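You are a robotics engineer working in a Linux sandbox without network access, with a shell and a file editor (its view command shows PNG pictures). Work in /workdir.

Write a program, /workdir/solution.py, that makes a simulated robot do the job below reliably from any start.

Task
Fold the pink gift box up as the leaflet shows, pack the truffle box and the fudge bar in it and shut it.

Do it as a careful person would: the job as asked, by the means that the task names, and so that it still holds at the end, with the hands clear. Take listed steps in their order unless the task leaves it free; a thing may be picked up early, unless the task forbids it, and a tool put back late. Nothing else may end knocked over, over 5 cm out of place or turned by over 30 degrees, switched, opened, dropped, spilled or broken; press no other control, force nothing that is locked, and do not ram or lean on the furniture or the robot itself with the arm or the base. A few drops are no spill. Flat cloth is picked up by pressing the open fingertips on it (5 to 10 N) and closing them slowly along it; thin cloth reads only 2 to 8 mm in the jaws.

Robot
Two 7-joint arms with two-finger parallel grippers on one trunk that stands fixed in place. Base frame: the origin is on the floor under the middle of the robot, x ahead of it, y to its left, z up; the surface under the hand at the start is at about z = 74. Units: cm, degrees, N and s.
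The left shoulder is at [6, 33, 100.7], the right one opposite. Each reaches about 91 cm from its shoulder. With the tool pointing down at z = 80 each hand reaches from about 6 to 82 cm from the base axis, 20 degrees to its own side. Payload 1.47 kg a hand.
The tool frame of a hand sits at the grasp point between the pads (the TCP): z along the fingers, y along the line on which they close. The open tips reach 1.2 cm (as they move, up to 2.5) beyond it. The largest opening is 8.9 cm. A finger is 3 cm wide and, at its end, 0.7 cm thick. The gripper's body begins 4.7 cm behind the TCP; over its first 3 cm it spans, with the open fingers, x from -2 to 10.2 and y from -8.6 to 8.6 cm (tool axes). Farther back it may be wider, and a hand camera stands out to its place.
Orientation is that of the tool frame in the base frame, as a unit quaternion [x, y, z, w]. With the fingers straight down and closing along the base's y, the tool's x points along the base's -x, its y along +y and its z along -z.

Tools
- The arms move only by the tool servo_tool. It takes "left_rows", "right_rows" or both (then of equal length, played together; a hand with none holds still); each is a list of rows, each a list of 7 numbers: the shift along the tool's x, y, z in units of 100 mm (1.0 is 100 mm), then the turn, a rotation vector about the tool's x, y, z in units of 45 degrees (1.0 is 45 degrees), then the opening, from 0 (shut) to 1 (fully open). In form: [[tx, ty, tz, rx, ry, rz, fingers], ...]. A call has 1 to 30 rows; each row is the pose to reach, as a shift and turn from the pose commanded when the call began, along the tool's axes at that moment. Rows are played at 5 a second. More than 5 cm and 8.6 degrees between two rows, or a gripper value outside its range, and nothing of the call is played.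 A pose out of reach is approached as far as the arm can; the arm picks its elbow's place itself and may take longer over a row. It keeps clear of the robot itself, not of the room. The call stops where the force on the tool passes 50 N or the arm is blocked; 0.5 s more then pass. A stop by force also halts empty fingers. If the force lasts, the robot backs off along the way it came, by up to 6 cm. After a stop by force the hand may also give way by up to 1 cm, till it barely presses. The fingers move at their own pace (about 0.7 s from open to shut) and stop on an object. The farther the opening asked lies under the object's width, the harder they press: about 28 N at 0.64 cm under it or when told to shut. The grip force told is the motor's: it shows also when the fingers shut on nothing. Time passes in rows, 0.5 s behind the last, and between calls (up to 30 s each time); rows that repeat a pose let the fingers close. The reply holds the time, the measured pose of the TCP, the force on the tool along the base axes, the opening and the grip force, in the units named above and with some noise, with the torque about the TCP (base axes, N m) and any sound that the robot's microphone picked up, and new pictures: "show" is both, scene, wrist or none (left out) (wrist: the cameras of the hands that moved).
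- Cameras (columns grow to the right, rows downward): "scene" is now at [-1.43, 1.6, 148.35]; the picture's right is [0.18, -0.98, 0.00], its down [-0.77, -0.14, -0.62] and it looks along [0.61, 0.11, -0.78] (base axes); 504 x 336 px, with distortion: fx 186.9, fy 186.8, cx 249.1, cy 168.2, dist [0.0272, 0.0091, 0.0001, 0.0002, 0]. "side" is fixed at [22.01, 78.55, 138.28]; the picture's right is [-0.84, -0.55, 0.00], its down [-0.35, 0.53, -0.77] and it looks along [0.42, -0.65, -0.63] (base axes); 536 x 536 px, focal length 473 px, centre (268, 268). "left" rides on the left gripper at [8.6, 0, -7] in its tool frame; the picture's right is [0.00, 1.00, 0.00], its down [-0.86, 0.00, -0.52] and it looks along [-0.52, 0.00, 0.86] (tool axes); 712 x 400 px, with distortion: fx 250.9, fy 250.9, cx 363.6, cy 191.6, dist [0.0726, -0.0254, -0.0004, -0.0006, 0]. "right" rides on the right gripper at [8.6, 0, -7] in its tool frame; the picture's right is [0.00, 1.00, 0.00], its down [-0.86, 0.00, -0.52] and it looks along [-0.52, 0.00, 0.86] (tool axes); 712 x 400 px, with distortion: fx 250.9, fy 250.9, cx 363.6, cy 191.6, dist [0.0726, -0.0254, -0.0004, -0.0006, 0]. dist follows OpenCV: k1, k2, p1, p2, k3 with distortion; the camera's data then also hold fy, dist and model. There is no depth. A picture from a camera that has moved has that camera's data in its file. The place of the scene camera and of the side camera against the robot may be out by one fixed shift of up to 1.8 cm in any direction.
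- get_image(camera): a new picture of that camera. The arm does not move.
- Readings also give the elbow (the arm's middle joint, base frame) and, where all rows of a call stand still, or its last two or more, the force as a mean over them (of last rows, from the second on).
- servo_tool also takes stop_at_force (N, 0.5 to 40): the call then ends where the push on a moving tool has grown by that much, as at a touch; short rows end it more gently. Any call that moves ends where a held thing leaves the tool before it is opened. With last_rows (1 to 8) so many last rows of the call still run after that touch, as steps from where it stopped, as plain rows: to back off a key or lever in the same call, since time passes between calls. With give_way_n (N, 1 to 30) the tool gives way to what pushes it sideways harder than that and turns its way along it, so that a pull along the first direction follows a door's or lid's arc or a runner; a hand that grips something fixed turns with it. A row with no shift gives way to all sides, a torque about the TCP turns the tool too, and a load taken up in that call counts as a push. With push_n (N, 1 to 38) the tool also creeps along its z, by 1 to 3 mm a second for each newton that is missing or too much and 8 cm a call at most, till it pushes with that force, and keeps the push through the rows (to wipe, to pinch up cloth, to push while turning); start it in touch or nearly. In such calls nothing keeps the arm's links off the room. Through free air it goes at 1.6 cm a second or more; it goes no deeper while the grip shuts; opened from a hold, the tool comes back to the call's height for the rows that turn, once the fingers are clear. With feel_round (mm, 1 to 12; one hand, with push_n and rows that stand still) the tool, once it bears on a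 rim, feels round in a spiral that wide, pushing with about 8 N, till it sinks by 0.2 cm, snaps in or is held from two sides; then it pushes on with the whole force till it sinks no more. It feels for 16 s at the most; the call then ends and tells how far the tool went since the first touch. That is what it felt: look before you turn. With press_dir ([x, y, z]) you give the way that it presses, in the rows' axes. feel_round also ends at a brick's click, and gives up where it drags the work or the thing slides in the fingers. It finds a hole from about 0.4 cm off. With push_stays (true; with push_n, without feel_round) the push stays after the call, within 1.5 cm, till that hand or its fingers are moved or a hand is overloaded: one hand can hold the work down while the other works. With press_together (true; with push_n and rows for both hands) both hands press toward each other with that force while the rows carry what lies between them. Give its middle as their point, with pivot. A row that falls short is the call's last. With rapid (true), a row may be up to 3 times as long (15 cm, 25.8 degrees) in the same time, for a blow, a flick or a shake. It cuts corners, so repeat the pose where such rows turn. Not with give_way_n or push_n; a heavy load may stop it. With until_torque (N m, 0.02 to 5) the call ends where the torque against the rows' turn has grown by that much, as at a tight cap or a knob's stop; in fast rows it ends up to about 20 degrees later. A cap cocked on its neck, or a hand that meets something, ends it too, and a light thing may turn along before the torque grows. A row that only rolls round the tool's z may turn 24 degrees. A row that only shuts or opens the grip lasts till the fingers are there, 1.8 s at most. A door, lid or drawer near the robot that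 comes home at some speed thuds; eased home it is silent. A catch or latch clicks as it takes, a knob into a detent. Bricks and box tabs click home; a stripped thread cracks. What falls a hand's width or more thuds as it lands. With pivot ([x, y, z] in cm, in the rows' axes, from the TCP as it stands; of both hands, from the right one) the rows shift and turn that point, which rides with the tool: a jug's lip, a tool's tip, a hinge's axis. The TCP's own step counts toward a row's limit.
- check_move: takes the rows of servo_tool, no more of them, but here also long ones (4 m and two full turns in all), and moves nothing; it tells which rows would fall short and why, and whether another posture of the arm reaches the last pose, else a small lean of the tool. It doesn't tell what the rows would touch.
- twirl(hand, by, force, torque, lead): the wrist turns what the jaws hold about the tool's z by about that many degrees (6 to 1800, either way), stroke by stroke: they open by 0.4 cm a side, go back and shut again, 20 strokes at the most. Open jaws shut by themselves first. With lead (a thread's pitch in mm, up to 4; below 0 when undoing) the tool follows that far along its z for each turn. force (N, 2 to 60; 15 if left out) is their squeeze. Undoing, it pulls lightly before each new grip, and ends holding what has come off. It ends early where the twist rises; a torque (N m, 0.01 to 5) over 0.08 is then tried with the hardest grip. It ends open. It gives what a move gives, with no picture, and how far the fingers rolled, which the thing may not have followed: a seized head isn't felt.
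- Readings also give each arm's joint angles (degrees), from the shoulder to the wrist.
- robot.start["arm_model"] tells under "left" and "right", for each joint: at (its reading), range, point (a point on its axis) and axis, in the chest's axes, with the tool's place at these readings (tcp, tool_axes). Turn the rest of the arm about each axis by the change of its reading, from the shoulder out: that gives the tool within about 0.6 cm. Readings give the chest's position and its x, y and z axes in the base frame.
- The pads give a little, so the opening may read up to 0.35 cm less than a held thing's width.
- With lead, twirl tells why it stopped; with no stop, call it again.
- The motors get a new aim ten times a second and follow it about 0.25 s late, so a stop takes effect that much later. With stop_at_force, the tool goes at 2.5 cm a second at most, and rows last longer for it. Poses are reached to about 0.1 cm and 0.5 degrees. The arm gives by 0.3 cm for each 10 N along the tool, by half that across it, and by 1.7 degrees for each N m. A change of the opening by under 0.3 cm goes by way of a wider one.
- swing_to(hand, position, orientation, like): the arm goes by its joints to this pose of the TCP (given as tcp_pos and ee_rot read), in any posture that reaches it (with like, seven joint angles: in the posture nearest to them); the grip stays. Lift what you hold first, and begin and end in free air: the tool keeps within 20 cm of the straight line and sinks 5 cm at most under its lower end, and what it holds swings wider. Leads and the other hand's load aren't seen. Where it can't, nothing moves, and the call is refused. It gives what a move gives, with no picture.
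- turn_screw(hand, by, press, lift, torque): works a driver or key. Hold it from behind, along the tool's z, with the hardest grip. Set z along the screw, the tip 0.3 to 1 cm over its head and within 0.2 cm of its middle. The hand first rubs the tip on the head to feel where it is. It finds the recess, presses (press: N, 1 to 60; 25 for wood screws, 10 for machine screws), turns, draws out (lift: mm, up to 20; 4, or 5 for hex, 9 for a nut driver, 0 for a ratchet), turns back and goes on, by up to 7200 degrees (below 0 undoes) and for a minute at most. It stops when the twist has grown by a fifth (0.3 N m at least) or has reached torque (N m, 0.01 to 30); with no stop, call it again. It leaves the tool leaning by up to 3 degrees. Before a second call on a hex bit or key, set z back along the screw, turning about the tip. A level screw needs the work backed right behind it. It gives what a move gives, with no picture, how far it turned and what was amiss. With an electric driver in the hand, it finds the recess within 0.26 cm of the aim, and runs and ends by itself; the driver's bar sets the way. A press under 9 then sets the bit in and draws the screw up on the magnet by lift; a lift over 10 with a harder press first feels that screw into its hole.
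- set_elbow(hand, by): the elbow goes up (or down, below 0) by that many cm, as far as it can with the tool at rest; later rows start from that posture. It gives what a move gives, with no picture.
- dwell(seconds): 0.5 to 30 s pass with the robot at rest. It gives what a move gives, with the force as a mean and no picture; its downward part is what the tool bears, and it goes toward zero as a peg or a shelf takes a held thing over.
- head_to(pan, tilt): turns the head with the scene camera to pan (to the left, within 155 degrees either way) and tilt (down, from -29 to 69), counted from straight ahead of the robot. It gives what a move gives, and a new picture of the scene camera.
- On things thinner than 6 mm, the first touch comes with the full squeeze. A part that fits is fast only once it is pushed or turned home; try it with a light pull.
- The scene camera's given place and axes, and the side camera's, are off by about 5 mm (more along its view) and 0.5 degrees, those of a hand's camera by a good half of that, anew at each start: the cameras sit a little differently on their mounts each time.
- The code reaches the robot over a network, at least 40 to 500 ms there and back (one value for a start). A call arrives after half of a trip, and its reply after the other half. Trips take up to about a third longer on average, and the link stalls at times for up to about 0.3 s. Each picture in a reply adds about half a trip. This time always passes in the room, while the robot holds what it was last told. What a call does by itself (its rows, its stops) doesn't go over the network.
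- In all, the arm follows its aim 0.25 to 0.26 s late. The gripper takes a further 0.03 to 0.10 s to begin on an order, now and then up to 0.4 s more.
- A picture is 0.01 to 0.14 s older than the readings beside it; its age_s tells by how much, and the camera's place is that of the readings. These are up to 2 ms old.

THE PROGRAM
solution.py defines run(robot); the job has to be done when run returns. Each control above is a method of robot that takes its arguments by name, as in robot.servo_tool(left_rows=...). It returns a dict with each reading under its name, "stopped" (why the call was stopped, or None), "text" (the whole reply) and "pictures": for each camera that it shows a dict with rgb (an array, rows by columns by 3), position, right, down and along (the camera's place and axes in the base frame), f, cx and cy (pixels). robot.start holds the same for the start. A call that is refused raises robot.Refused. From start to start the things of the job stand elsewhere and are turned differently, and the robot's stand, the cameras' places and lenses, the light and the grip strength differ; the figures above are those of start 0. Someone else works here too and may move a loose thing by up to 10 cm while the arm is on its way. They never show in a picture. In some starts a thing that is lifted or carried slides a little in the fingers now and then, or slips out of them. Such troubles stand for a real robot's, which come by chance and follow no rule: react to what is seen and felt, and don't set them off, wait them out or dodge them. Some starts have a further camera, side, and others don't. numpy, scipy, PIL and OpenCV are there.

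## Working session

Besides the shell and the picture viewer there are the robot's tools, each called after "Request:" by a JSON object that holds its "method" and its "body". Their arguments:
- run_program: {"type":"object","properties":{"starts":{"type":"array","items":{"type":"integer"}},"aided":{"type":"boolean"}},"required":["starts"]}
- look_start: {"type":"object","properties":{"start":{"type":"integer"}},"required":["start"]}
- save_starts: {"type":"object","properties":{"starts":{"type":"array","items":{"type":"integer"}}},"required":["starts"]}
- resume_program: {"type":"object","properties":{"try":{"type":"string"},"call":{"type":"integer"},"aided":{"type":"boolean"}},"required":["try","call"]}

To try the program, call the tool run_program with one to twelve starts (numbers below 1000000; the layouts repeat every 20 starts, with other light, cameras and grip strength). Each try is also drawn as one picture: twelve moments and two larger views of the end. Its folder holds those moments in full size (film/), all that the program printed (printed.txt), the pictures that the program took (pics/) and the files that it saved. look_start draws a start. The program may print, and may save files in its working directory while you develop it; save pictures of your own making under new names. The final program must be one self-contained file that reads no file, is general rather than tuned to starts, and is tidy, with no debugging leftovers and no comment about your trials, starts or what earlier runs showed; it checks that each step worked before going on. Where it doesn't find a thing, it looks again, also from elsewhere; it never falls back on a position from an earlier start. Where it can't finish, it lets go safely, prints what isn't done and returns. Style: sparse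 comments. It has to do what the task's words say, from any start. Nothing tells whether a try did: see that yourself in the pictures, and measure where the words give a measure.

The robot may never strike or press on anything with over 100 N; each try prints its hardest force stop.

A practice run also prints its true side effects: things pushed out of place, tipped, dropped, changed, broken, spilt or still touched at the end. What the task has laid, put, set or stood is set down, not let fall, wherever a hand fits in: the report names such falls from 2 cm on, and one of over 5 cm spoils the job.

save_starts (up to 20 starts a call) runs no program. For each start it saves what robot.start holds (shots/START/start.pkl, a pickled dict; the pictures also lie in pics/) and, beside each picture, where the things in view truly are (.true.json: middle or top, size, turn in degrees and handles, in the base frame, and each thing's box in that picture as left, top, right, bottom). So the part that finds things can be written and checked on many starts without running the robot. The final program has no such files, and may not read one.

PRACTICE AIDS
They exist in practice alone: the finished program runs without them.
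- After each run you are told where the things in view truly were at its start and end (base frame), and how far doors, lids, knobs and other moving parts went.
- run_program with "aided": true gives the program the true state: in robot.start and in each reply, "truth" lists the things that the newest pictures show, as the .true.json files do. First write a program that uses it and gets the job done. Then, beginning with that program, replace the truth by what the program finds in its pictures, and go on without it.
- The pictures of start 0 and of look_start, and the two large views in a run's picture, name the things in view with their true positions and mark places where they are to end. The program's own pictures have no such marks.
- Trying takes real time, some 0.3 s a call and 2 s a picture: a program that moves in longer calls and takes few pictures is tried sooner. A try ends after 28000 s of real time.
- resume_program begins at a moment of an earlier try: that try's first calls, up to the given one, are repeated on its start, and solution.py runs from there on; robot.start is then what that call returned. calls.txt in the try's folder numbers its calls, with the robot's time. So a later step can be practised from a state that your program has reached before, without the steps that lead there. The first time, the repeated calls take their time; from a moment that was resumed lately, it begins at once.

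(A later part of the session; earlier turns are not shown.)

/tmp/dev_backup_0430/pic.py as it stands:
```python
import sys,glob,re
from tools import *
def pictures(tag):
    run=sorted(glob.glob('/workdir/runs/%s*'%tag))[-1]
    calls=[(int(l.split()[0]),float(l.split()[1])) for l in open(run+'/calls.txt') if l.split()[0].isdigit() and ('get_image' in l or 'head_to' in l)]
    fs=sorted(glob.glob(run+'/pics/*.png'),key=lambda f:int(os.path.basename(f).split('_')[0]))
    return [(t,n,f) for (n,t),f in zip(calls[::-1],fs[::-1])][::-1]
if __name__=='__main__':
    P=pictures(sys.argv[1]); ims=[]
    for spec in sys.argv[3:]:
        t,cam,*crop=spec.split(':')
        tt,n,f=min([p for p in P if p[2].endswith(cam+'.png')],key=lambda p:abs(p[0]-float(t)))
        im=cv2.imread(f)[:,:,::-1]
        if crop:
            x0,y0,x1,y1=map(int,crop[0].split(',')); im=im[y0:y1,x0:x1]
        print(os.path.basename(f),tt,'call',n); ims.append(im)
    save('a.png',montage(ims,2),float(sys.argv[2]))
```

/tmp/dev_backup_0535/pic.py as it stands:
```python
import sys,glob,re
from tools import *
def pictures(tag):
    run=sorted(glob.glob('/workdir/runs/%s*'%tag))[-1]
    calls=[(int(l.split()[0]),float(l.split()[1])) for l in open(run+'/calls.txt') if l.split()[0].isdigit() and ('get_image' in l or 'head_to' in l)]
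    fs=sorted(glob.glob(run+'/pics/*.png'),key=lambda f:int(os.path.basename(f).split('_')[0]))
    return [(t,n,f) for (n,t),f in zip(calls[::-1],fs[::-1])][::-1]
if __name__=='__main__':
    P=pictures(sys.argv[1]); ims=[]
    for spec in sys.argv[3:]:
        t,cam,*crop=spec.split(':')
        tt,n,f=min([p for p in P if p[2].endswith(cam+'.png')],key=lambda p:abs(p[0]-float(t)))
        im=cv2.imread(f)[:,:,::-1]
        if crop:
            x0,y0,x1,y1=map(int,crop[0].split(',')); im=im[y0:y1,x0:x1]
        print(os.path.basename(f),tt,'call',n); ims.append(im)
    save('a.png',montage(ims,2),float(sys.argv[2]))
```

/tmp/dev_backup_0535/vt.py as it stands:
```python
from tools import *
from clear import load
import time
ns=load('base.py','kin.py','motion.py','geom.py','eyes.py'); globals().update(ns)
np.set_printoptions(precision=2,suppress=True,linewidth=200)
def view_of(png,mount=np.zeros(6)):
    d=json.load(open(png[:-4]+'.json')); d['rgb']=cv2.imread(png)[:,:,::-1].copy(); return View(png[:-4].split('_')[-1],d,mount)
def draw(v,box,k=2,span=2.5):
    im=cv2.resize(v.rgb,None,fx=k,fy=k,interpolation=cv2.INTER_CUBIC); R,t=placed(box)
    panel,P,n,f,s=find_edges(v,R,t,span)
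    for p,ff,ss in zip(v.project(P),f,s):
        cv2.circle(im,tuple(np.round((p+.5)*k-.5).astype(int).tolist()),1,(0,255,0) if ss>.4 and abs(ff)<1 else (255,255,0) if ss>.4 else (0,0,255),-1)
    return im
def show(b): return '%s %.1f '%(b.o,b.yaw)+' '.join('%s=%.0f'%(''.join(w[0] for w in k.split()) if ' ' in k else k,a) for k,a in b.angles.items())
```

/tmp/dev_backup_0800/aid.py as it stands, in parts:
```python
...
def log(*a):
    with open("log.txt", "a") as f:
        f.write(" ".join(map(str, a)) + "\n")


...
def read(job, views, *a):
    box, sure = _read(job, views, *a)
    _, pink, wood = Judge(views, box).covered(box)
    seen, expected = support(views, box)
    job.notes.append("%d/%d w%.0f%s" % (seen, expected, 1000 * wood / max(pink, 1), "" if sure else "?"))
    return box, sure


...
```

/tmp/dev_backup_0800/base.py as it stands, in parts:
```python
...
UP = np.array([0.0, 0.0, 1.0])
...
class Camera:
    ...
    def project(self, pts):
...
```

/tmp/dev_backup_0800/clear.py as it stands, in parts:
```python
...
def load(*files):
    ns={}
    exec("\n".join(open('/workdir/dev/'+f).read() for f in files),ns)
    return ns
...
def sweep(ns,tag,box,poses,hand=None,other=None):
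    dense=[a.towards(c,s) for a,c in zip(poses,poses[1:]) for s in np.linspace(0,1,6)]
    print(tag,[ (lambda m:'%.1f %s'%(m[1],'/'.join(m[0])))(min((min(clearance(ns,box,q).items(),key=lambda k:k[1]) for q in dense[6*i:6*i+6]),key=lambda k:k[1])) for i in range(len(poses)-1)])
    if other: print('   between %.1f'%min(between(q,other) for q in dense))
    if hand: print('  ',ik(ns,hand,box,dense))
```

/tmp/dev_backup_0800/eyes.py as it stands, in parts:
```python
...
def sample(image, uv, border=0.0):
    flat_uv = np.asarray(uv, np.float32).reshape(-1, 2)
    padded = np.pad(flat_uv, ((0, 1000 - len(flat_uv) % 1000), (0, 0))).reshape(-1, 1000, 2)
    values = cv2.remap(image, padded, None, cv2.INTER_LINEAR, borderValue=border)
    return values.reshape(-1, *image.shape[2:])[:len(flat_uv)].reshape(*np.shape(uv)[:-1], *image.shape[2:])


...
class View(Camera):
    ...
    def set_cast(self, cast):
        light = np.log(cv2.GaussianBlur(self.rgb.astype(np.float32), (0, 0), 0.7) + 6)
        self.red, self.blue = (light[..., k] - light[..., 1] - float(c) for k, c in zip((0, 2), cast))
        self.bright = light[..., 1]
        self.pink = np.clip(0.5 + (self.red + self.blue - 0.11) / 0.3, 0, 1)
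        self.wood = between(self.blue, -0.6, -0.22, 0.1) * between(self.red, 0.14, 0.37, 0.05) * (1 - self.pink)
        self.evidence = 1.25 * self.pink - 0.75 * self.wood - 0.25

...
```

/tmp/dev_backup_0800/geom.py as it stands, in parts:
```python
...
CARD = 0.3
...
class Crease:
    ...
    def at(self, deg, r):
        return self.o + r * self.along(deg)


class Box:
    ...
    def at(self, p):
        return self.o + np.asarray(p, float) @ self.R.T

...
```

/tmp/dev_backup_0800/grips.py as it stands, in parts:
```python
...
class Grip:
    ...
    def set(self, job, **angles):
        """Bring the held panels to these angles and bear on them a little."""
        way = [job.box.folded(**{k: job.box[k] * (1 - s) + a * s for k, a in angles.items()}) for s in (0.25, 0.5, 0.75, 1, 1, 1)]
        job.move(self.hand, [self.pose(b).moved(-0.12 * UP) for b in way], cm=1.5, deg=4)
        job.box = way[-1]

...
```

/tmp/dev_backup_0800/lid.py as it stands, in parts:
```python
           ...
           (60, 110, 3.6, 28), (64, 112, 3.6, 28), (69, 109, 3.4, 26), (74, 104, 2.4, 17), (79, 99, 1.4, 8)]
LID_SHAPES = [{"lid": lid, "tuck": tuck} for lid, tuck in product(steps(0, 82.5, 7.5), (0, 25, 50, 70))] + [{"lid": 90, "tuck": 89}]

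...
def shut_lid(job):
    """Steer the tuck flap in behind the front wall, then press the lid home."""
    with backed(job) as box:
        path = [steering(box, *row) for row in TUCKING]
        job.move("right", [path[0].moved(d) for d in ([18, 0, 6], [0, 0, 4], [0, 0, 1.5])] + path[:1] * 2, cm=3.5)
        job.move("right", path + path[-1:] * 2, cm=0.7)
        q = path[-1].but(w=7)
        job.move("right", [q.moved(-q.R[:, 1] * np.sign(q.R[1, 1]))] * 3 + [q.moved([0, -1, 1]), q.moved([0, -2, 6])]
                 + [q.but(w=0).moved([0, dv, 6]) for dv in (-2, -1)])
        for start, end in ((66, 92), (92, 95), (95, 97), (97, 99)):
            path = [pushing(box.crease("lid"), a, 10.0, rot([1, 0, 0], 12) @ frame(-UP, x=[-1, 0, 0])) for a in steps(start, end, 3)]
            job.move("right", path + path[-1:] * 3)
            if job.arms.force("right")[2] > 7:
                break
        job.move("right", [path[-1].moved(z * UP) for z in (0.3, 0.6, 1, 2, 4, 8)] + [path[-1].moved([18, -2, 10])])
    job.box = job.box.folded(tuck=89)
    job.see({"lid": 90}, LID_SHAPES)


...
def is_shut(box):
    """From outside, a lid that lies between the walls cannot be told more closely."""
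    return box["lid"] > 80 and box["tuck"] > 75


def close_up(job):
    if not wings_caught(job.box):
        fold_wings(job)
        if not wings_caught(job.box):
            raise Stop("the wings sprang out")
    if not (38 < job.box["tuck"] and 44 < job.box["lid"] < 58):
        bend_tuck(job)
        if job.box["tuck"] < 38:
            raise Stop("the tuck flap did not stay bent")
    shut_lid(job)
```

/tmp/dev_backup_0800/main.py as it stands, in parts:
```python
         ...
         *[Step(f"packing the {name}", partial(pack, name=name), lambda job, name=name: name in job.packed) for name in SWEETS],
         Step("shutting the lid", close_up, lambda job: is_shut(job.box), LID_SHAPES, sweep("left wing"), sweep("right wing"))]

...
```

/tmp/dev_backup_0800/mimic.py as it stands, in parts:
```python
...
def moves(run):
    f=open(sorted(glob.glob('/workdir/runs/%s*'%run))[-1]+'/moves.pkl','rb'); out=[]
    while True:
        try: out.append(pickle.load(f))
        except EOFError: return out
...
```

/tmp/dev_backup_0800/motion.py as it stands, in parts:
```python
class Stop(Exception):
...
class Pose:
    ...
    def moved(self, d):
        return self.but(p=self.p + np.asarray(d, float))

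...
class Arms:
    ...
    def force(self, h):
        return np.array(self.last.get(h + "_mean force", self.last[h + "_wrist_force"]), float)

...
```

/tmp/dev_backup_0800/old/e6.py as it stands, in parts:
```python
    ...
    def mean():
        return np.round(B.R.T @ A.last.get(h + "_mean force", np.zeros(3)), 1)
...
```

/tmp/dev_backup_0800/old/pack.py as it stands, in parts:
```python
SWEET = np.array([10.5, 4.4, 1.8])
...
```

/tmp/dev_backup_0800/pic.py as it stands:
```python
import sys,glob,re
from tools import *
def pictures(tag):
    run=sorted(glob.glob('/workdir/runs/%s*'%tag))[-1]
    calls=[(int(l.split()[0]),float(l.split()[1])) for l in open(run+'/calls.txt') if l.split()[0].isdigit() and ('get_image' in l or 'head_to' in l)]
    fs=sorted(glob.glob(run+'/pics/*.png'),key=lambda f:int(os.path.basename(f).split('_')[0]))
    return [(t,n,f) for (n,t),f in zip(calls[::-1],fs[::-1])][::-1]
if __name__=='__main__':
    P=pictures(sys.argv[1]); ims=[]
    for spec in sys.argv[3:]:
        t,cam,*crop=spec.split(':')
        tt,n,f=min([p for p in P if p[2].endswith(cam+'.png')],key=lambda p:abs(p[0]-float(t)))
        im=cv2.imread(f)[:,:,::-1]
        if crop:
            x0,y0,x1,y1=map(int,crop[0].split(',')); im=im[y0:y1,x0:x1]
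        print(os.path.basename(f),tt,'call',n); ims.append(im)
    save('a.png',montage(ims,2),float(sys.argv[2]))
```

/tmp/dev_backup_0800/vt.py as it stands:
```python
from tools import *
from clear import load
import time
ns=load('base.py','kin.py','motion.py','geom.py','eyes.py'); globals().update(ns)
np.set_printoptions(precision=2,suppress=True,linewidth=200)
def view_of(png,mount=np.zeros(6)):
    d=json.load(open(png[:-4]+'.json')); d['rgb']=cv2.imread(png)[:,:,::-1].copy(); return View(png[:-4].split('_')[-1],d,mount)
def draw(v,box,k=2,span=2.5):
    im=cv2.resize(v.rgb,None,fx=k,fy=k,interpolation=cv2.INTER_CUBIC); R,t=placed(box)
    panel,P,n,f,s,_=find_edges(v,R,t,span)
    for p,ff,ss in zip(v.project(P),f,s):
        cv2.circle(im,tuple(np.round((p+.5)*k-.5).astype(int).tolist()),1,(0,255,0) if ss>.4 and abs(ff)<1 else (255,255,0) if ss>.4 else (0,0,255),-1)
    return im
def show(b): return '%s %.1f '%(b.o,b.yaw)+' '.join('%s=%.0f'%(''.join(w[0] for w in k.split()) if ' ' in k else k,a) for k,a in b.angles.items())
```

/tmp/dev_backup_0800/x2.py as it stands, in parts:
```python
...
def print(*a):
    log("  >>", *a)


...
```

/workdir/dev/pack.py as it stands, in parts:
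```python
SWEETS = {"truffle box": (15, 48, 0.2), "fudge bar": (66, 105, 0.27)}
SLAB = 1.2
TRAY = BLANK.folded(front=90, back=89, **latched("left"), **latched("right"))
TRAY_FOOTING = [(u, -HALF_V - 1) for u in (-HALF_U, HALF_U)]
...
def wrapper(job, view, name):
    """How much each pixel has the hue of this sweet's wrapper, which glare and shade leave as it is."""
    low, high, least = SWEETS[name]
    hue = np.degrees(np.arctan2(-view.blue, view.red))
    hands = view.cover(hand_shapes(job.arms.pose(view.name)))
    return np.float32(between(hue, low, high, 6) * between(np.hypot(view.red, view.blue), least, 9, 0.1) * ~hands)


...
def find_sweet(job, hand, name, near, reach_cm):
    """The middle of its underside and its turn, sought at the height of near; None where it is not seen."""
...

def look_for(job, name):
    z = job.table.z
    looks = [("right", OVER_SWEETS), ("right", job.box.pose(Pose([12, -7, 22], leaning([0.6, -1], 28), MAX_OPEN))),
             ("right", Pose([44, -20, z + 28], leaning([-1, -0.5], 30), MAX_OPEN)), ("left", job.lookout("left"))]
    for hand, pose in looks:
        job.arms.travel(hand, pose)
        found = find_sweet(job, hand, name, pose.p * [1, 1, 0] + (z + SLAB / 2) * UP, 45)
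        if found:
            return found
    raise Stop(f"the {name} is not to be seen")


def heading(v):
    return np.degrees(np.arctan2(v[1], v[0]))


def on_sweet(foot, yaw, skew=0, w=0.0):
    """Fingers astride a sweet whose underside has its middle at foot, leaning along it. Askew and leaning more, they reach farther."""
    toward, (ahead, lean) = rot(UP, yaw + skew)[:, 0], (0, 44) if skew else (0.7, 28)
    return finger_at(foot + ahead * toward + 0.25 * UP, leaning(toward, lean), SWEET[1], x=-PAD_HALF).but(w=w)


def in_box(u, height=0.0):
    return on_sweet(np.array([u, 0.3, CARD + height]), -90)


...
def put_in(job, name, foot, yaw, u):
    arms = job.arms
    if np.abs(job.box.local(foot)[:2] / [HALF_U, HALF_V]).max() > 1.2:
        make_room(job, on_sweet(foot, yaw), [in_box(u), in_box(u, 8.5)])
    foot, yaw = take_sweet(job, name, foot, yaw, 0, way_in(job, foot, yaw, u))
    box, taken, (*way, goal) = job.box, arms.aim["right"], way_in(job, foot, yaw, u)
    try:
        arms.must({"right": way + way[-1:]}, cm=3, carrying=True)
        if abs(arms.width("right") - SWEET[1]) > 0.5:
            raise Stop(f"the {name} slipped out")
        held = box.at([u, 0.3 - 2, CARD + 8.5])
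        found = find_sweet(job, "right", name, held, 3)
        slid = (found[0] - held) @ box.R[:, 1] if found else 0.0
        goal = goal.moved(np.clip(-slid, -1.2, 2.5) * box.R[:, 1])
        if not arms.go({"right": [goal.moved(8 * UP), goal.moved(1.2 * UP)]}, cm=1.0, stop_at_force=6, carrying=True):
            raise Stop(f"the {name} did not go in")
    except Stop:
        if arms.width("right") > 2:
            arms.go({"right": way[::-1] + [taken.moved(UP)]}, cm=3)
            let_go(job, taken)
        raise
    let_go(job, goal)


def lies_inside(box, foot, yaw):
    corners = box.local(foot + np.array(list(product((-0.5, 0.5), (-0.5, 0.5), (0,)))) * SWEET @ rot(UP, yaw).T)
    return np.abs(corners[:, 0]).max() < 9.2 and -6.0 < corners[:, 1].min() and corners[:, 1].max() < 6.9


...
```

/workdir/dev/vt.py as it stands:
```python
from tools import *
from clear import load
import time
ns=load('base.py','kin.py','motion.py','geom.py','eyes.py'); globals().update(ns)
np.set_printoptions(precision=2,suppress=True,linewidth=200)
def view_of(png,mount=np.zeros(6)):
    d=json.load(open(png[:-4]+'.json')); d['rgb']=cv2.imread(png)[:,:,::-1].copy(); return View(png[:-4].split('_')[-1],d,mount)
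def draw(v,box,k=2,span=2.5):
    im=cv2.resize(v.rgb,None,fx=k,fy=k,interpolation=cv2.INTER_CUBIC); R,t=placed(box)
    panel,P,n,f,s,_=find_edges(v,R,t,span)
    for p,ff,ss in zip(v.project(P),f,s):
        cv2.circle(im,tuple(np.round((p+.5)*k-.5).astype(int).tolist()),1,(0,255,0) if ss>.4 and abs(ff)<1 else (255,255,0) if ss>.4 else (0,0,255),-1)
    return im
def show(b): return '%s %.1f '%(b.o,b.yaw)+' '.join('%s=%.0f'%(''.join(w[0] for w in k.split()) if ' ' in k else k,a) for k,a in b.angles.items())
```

```bash
cd /workdir/dev; python3 - <<'E'
import re
s=open('pack.py').read()
s=s.replace('''def look_for(job, name):''','''def overhang(job, name, foot):
    """How far a held sweet sticks out beyond where it should. Only its far end is clear of the fingers' reflection."""
    view, along = job.view("right"), np.arange(-40, 41) / 10
    cells = np.stack(np.broadcast_arrays(np.linspace(-1.5, 1.5, 9), SWEET[0] / 2 + along[:, None], SWEET[2]), -1)
    profile = sample(wrapper(job, view, name), view.project(foot + cells @ job.box.R.T)).mean(1)
    drop = np.correlate(profile, np.sign(np.arange(10, -11, -1)) / 10, "valid")
    return along[10 + drop.argmax()] if drop.max() > 0.3 else 0.0


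def look_for(job, name):''')
s=s.replace("np.array([u, 0.3, CARD + height])","np.array([u, IN_BOX_V, CARD + height])")
s=s.replace("SLAB = 1.2\n","SLAB, IN_BOX_V = 1.2, 0.55\n")
s=s.replace('''        held = box.at([u, 0.3 - 2, CARD + 8.5])
        found = find_sweet(job, "right", name, held, 3)
        slid = (found[0] - held) @ box.R[:, 1] if found else 0.0
        goal = goal.moved(np.clip(-slid, -1.2, 2.5) * box.R[:, 1])
''','''        slid = overhang(job, name, box.at([u, IN_BOX_V - 2, CARD + 8.5]))
        goal = goal.moved(np.clip(np.clip(slid, -0.3, 0.3) - slid, -1.2, 2.5) * box.R[:, 1])
''')
s=s.replace("-6.0 < corners[:, 1].min()","-5.6 < corners[:, 1].min()")
open('pack.py','w').write(s)
E
ls /workdir/runs/063_start22/pics | head -5; python3 - <<'E'
import pickle
import sys; sys.path.insert(0,'/workdir/dev')
m=pickle.load(open('/workdir/runs/063_start22/moves.pkl','rb')); print(type(m),len(m)); print(str(m[0])[:400])
E
grep -n "^29[2-5] " /workdir/runs/063_start22/trace.txt | cut -c1-300; head -3 /workdir/runs/063_start22/trace.txt | cut -c1-300; grep -n "def view_of" -A12 vt.py
```

```text
000_left.json
000_left.png
000_right.json
000_right.png
000_scene.json
<class 'tuple'> 4
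1
292:292 582.5 servo play<take_sweet<put_in<pack [('l', 0, 8.84, [-0.1, 0.1, 0.09]), ('r', 5, 4.4, [-0.02, -0.14, 0.22], '-5 8 19 147 -99 10 113')]
293:293 587.4 servo play<put_in<pack [('l', 0, 8.84, [-0.3, 0.1, 0.0]), ('r', 21, 4.4, [0.2, -0.3, -0.5], '23 33 35 103 -60 39 79')]
294:294 587.4 get_i view<find_sweet<find_sweet<put_in<pack [('l', 0, 0, None), ('r', 0, 0, None)]
295:295 591.8 servo play<put_in<pack [('l', 0, 8.84, [-0.1, -0.3, 0.3]), ('r', 9, 4.4, [0.4, -0.1, -1.5], '27 42 28 100 -68 34 86')]
1 2.9 swing swing<swing<survey [('l', 0, 8.88, [0.5, -0.4, -0.2], '5 7 -0 116 0 57 -125'), ('r', 0, 8.88, [-0.6, 0.3, 0.5])]
2 4.0 servo play<swing<survey [('l', 2, 8.88, [0.13, 0.03, 0.11], '5 7 -0 116 0 57 -125'), ('r', 0, 8.88, [0.07, -0.08, -0.14])]
3 6.1 swing swing<swing<survey [('l', 0, 8.88, [0.4, -0.3, -0.2]), ('r', 0, 8.88, [0.1, 1.2, 0.2], '34 25 -1 92 0 63 -125')]
6:def view_of(png,mount=np.zeros(6)):
7-    d=json.load(open(png[:-4]+'.json')); d['rgb']=cv2.imread(png)[:,:,::-1].copy(); return View(png[:-4].split('_')[-1],d,mount)
8-def draw(v,box,k=2,span=2.5):
9-    im=cv2.resize(v.rgb,None,fx=k,fy=k,interpolation=cv2.INTER_CUBIC); R,t=placed(box)
10-    panel,P,n,f,s,_=find_edges(v,R,t,span)
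11-    for p,ff,ss in zip(v.project(P),f,s):
12-        cv2.circle(im,tuple(np.round((p+.5)*k-.5).astype(int).tolist()),1,(0,255,0) if ss>.4 and abs(ff)<1 else (255,255,0) if ss>.4 else (0,0,255),-1)
13-    return im
14-def show(b): return '%s %.1f '%(b.o,b.yaw)+' '.join('%s=%.0f'%(''.join(w[0] for w in k.split()) if ' ' in k else k,a) for k,a in b.angles.items())
```

```bash
cd /workdir/dev; cat > t33.py <<'E'
from vt import *
import pic, types
for f in 'work grips walls sides pack'.split(): exec(open(f+'.py').read())
for run,call,name,true in [('063_start22',294,'truffle box',-0.1),('062_start26',292,'truffle box',0.1),('062_start29',276,'truffle box',-0.2),('063_start22',320,'fudge bar',.2),('063_start46',302,'truffle box',0),('063_start46',337,'fudge bar',.1),('052_start13',248,'truffle box',0),('052_start13',271,'fudge bar',0),('062_start29',300,'fudge bar',.1)]:
    P={n:f for t,n,f in pic.pictures(run)}; S=pickle.load(open('/workdir/runs/%s/states.pkl'%run,'rb'))[-1]
    cam=P[call][:-4].split('_')[-1]; v=view_of(P[call],S['mounts'][cam]); v.set_cast(S['casts'][cam])
    d=json.load(open(P[call][:-4]+'.json'))
    R=np.array([d['right'],d['down'],d['along']]).T@np.array([[0,1,0],[-.857,0,-.515],[-.515,0,.857]])
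    q=Pose(np.array(d['position'])-R@[8.6,0,-7],R,4.4)
    yaw=heading(R[:,0]); foot=q.p-on_sweet(np.zeros(3),yaw).p
    job=types.SimpleNamespace(view=lambda h:v,arms=types.SimpleNamespace(pose=lambda h:q),box=Box(0,0,74,yaw+90,{}))
    print(run,name,np.round(foot,1),round(yaw),overhang(job,name,foot),'about',true)
E
OMP_NUM_THREADS=1 python3 t33.py 2>&1 | tail -12
```

```text
063_start22 truffle box [47.5 15.5 82.9] 15 0.0 about -0.1
062_start26 truffle box [47.9 15.4 82.9] 15 -3.0 about 0.1
062_start29 truffle box [50.3 20.5 82.7] 10 0.0 about -0.2
063_start22 fudge bar [49.1  9.4 82.6] 15 -1.7 about 0.2
063_start46 truffle box [47.5 15.3 82.8] 15 -0.1 about 0
063_start46 fudge bar [49.3 16.3 82.8] 15 -1.6 about 0.1
052_start13 truffle box [47.8 15.  82.8] 15 -1.8 about 0
052_start13 fudge bar [49.4  9.1 83. ] 15 -1.3 about 0
062_start29 fudge bar [51.3 14.7 82.6] 10 -1.1 about 0.1
```

```bash
cd /workdir/dev; sed -i 's/yaw=heading(R\[:,0\]);/yaw=heading(R[:,0])-180;/' t33.py; OMP_NUM_THREADS=1 python3 t33.py 2>&1 | tail -12
```

```text
063_start22 truffle box [48.4 15.7 82.9] -165 0.0 about -0.1
062_start26 truffle box [48.9 15.6 82.9] -165 -0.1 about 0.1
062_start29 truffle box [51.2 20.7 82.7] -170 -0.2 about -0.2
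063_start22 fudge bar [50.   9.7 82.6] -165 0.1 about 0.2
063_start46 truffle box [48.4 15.6 82.8] -165 0.1 about 0
063_start46 fudge bar [50.2 16.5 82.8] -165 0.1 about 0.1
052_start13 truffle box [48.8 15.3 82.8] -165 0.0 about 0
052_start13 fudge bar [50.4  9.3 83. ] -165 0.3 about 0
062_start29 fudge bar [52.2 14.8 82.6] -170 0.1 about 0.1
```

```bash
cd /workdir/dev; cat work.py
```

```text
JOINT_GIVE = np.array([3e-6, 2e-5, 8e-6, 8e-6, 5e-5, 3e-5, 5e-5])
OTHER = {"left": "right", "right": "left"}
MIDDLE = np.array([0.0, 5.5, 0.0])
TABLE_HEIGHT = 74.0


class Job:
    """The arms, the cameras and what is known of the box. Poses given to its methods are in the box's frame."""

    def __init__(self, robot):
        self.robot, self.arms = robot, Arms(robot)
        self.mounts = {name: np.zeros(6) for name in (*HANDS, "scene")}
        self.casts = {name: np.zeros(2) for name in self.mounts}
        self.box, self.table, self.settled, self.packed, self.tries = None, None, set(), {}, 0

    def view(self, name):
        view = View(name, self.robot.get_image(camera=name)["pictures"][name], self.mounts[name], self.casts[name])
        view.overlook([shape for hand in HANDS for shape in hand_shapes(self.arms.pose(hand))]
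                      + [self.box.at(list(product((u - 2.6, u + 2.6), (-6, 6), (CARD, CARD + SWEET[2])))) for u in self.packed.values()])
        return view

    def refit(self, views, box):
        return fit(views, box, {name: 4.0 for name in box.angles if name not in self.settled})

    def read(self, views, box, changed, shapes):
        judge = Judge(views, box)
        box = scanned = self.refit(views, box.folded(**changed))
        for guesses in (*shapes, *map(sweep, changed)):
            scanned = judge.scan(scanned, guesses)
        if scanned.angles != box.angles:
            box = max(box, self.refit(views, scanned), key=judge.score)
        return box, judge.trusts(box)

    def see(self, changed={}, *shapes, cameras=HANDS, reach=(12, 24)):
        """Find the box anew, with the creases that were changed and the other shapes it may have; returns how far it had moved."""
        old, views = self.box, [self.view(name) for name in cameras]
        box, sure = self.read(views, old, changed, shapes)
        if not sure:
            views += [self.view(name) for name in self.mounts if name not in cameras]
            judge = Judge(views, old)
            found = self.read(views, search(views, old.folded(**changed), *reach, 1.5), changed, shapes)[0]
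            box = max(box, found, key=judge.score)
            if not judge.trusts(box):
                box = max(box, self.read(views, find_box(views, box), changed, shapes)[0], key=judge.score)
                if not judge.trusts(box, 0.1):
                    raise Stop("the box is not to be seen as it should be")
        self.box = box
        return np.linalg.norm(box.o - old.o) + abs(wrapped(box.yaw - old.yaw)) / 4

    def move(self, hand, path, **options):
        self.move_both({hand: [path] if isinstance(path, Pose) else path}, **options)

    def move_both(self, paths, **options):
        self.arms.must({hand: [self.box.pose(q) for q in path] for hand, path in paths.items()}, **options)

    def here(self, hand):
        aim = self.arms.aim[hand]
        return Pose(self.box.local(aim.p), self.box.R.T @ aim.R, aim.w)

    def prepare(self, hand, path):
        """With the hand at its lookout, get the arm ready for a path and for the way back."""
        if self.parked(hand):
            way = [self.box.pose(q) for q in (path[0].back(5), *path, path[-1].back(5))]
            self.arms.prepare(hand, way, [way[-1].but(p=self.lookout(hand).p)])

    def way(self, a, b):
        """From one pose in the room to another, over the lid if that stands in between."""
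        rim = self.box.at(outline(self.box))
        gaps = np.linalg.norm(np.linspace(a.p, b.p, 12)[:, None] - rim[rim[:, 2] > self.box.o[2] + 13], axis=-1).min(1, initial=99)
        over = [q.but(p=[*q.p[:2], rim[:, 2].max() + 9]) for q in (a, b)]
        return over * bool(gaps.min() < min(7, gaps[0] - 2, gaps[-1] - 2)) + [b, b]

    def fly(self, hand, goal, *first):
        """Through free air, going on from where the arm runs out of reach; returns by how much the goal was missed."""
        arms = self.arms
        start = first[-1] if first else arms.aim[hand]
        if not arms.go({hand: [*first, *self.way(start, goal)]}, cm=4.8, deg=8.4) and not arms.last["stopped"]:
            arms.go({hand: self.way(arms.aim[hand], goal)}, cm=4.8, deg=8.4)
        return np.linalg.norm(arms.aim[hand].p - goal.p) + angle_between(arms.aim[hand].R, goal.R) / 4

    def hover(self, hand, pose, back=6.0, up=5.0):
        if self.fly(hand, self.box.pose(pose.back(back).moved(up * UP))) > 3:
            raise Stop(f"the {hand} hand could not get to the box")

    def approach(self, aim, back=6.0, up=5.0):
        """Hover short of the poses that aim gives for the box, until the box is seen to stay where it is."""
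        for _ in range(3):
            for hand, pose in aim(self.box).items():
                self.hover(hand, pose, back, up)
            if self.see() < 1.5:
                return aim(self.box)
        raise Stop("the box does not stay in its place")

    def lookout(self, hand):
        """A pose on the hand's own side, clear of the box, from which its camera sees the box."""
        side = -SIGN[hand]
        x, y, z = self.box.o
        far = Pose([np.clip(x - 4, 36, 52), y + 26 * side, z + 22], leaning([0, side], 55), MAX_OPEN)
        near = Pose(far.p - [0, 5 * side, 0], leaning([0, side], 35), MAX_OPEN)
        return far.towards(near, min(1, self.table.overreach(far.p, far.R[:, 2]) / 11))

    def park(self, hand, back=6.0, up=5.0):
        q, goal = self.arms.aim[hand], self.lookout(hand)
        if np.linalg.norm(self.box.at(outline(self.box)) - q.p, axis=1).min() > 12:
            back = up = 0.0
        q = q.back(back)
        end = goal if angle_between(q.R, goal.R) < 68 else goal.but(R=q.R)
        self.fly(hand, end, q, q.moved(up * UP))
        if np.linalg.norm(self.arms.aim[hand].p - goal.p) > 12:
            raise Stop(f"the {hand} hand could not be drawn back")
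        if angle_between(self.arms.aim[hand].R, goal.R) > 1 or self.arms.awkward(hand, goal, 35):
            self.arms.swing(hand, goal)

    def parked(self, hand):
        return np.linalg.norm(self.arms.aim[hand].p - self.lookout(hand).p) < 4

    def park_both(self):
        for hand in HANDS:
            if not self.parked(hand):
                self.park(hand)

    def give(self, hand):
        jacobian = self.arms.chain[hand].forward(np.radians(self.arms.joints(hand)))[2][:3]
        return (jacobian * JOINT_GIVE) @ jacobian.T

    def press(self, hands, force):
        """Bear straight down, making up for the way the arms give."""
        arms, felt = self.arms, {h: np.zeros(3) for h in hands}
        for _ in range(4):
            arms.must({h: [arms.aim[h].moved(-0.85 * self.give(h) @ (force * UP - felt[h]))] * 5 for h in hands})
            felt = {h: arms.force(h) for h in hands}
            if all(abs(f[2] - force) < 0.15 * force + 0.5 and np.linalg.norm(f[:2]) < 0.1 * force + 0.7 for f in felt.values()):
                break

    @contextmanager
    def holding_down(self, hand, pose, force=18.0):
        self.move(hand, [pose.moved([0, 0, 1.5]), pose.moved([0, 0, 0.4]), pose, pose])
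        rest = self.arms.aim[hand]
        self.press([hand], force)
        yield
        self.arms.must({hand: [rest, rest, rest.moved(0.5 * UP), rest.moved(2 * UP)]})


def survey(job):
    """Find the blank, learn from it how the cameras sit, and map the table."""
    arms, job.box = job.arms, Box(0, 0, TABLE_HEIGHT, 0)
    views = [View(name, job.robot.start["pictures"][name], cast=job.casts[name]) for name in job.mounts]
    calibrate(job, views)
    table = Table(views, job.box, arms.chain)
    for k, (dx, dy, height, turn, lean) in enumerate(((-6, 15, 18, 125, 0), (-4, 26, 21, 70, 50), (0, 15, 16, 20, 20))):
        poses = {}
        for hand in HANDS:
            side, shoulder = -SIGN[hand], arms.chain[hand].shoulder * [1, 1, 0]
            out = (job.box.at(MIDDLE) + [dx, side * dy, 0] - shoulder) * [1, 1, 0]
            p, R = shoulder + unit(out) * np.clip(np.linalg.norm(out), 38, 60), leaning(-rot(UP, -side * turn) @ out, lean)
            poses[hand] = Pose(p + [0, -min(table.overreach(p, R[:, 2]), 12), TABLE_HEIGHT + height], R, MAX_OPEN)
            if k == 0:
                arms.swing(hand, poses[hand])
        if k > 0:
            arms.go({hand: [pose] * 4 for hand, pose in poses.items()}, cm=4.8, deg=8.4)
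        views += [job.view(name) for name in (job.mounts if k == 1 else HANDS)]
    calibrate(job, views)
    job.box = fit(views, job.box, {}, job.mounts, (9, 6, 4, 3, 2, 2, 2, 2))
    if not Judge(views, job.box).trusts(job.box):
        raise Stop("the flat box was not found")
    job.table = Table(views, job.box, arms.chain)
```

```bash
cd /workdir/dev; python3 - <<'E'
s=open('lid.py').read()
s=s.replace('''            if job.arms.force("right")[2] > 7:
                break
''','''            push = job.arms.force("right")[2]
            job.lid_felt = end - push / NEWTONS_A_DEGREE
            if push > 7:
                break
''')
s=s.replace('''LID_SHAPES = [''','''NEWTONS_A_DEGREE = 2.4
LID_SHAPES = [''',1)
s=s.replace('''def close_up(job):
''','''def close_up(job):
    if is_shut(job.box):
        raise Stop("something keeps the lid from going all the way down")
''')
open('lid.py','w').write(s)
s=open('main.py').read()
s=s.replace('''lambda job: is_shut(job.box), LID_SHAPES, sweep("left wing"), sweep("right wing"))]''','''lambda job: is_shut(job.box) and job.lid_felt > 87,
              LID_SHAPES, sweep("left wing"), sweep("right wing"))]''')
open('main.py','w').write(s)
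s=open('work.py').read()
s=s.replace('''self.box, self.table, self.settled, self.packed, self.tries = None, None, set(), {}, 0''','''self.box, self.table, self.settled, self.packed = None, None, set(), {}
        self.tries, self.lid_felt = 0, 0.0''')
open('work.py','w').write(s)
E
cat >> x2.py <<'E'


_over = overhang


def overhang(job, name, foot):
    d, T = _over(job, name, foot), job.robot.T
    log("  overhang %.1f" % d, "true", np.round(job.box.R.T @ (np.array(T[name]["centre"]) - 0.9 * UP - foot), 1) if name in T else None)
    return d
E
sed -n 70,140p x2.py; ./mk; OMP_NUM_THREADS=1 timeout 200 python3 dry.py 1 | tail -5; nproc
```

```text
    ok = _latch(job, side, pose)
    log("  latch", ok, job.robot.widths[side][n - job.robot.calls:])
    return ok


def begin(robot):
    return restore(robot) if robot.start["t"] > 0 else (Job(Spy(robot)), 0)


def run(robot):
    job, first = begin(robot)
    t0 = time.time()
    for k, step in list(enumerate(STEPS))[first:UNTIL]:
        job.step = k
        if job.table:
            keep(job, k)
            log("#%d" % k, step.words, "@%d t=%.0f real=%.0f" % (job.robot.calls, job.robot.t, time.time() - t0), {a: round(b) for a, b in job.robot.real.items()}, "(%.0f,%.0f,%.0f)" % (*job.box.o[:2], job.box.yaw))
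        if not attempt(job, step):
            return log("FAILED", step.words, job.robot.calls)
    keep(job, k + 1)
    log("DONE @%d t=%.0f real=%.0f cpu=%.0f" % (job.robot.calls, job.robot.t, time.time() - t0, time.process_time()))


TRIES = 2


_over = overhang


def overhang(job, name, foot):
    d, T = _over(job, name, foot), job.robot.T
    log("  overhang %.1f" % d, "true", np.round(job.box.R.T @ (np.array(T[name]["centre"]) - 0.9 * UP - foot), 1) if name in T else None)
    return d
2
Traceback (most recent call last):
  File "/workdir/dev/dry.py", line 148, in <module>
    for n in [int(a) for a in sys.argv[1:] if a.isdigit()] or range(20): dry(n,'-v' in sys.argv)
                                                                         ~~~^^^^^^^^^^^^^^^^^^^^
  File "/workdir/dev/dry.py", line 139, in dry
    ok=ns['attempt'](job,step); places.append('%d(%.0f,%.0f,%.0f)'%(k,*job.box.o[:2],job.box.yaw))
  File "<string>", line 1873, in attempt
  File "<string>", line 1665, in pack
  File "/workdir/dev/dry.py", line 127, in put_in
    saved['put_in'](job,name,foot,yaw,u); inside[name]=(job.box.at([u,0.3,CARD]),job.box.yaw+90); r.out.append('   %s yaw %.0f box (%.0f,%.0f,%.0f)'%(name,yaw,*job.box.o[:2],job.box.yaw))
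    ~~~~~~~~~~~~~~~^^^^^^^^^^^^^^^^^^^^^
  File "<string>", line 1639, in put_in
  File "<string>", line 1511, in overhang
  File "<string>", line 1477, in wrapper
  File "<string>", line 184, in pose
KeyError: 'scene_tcp_pos'
```

```bash
cd /workdir/dev; grep -n "find_sweet" dry.py | cut -c1-200; sed -i "s/^\(\s*\)\(.*ns\['find_sweet'\] *=.*\)$/\1\2\n\1ns['overhang']=lambda *a: 0.0/" dry.py; OMP_NUM_THREADS=1 timeout 200 python3 dry.py 1 2>&1| tail -5
```

```text
118:    def find_sweet(job,hand,name,near,reach):
135:    ns.update(drag=drag,latch=latch,find_sweet=find_sweet,touch_down=touch_down,put_in=put_in,turn_sweet=turn_sweet,Judge=J,find_box=lambda *a:blank,fit=lambda v,b,*a:b,colour_cast=lambda *a:np.ze
  File "<string>", line 1639, in put_in
  File "<string>", line 1511, in overhang
  File "<string>", line 1477, in wrapper
  File "<string>", line 184, in pose
KeyError: 'scene_tcp_pos'
```

```bash
cd /workdir/dev; sed -i "s/ns.update(drag=drag,latch=latch,/ns.update(overhang=lambda *a:0.0,drag=drag,latch=latch,/" dry.py; OMP_NUM_THREADS=1 timeout 200 python3 dry.py 1 2>&1| tail -5
```

```text
== 1 edge 27 wall 73 t=678 calls 239 0(48,18,-156) 1(46,11,-13) 2(51,11,0) 3(50,14,-90) 9(51,13,-75)
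   35 park<park_both<raise_front: swing wide right off 26 sink 21
   63 park<park_both<raise_back: NEAR r:body 1.4
```

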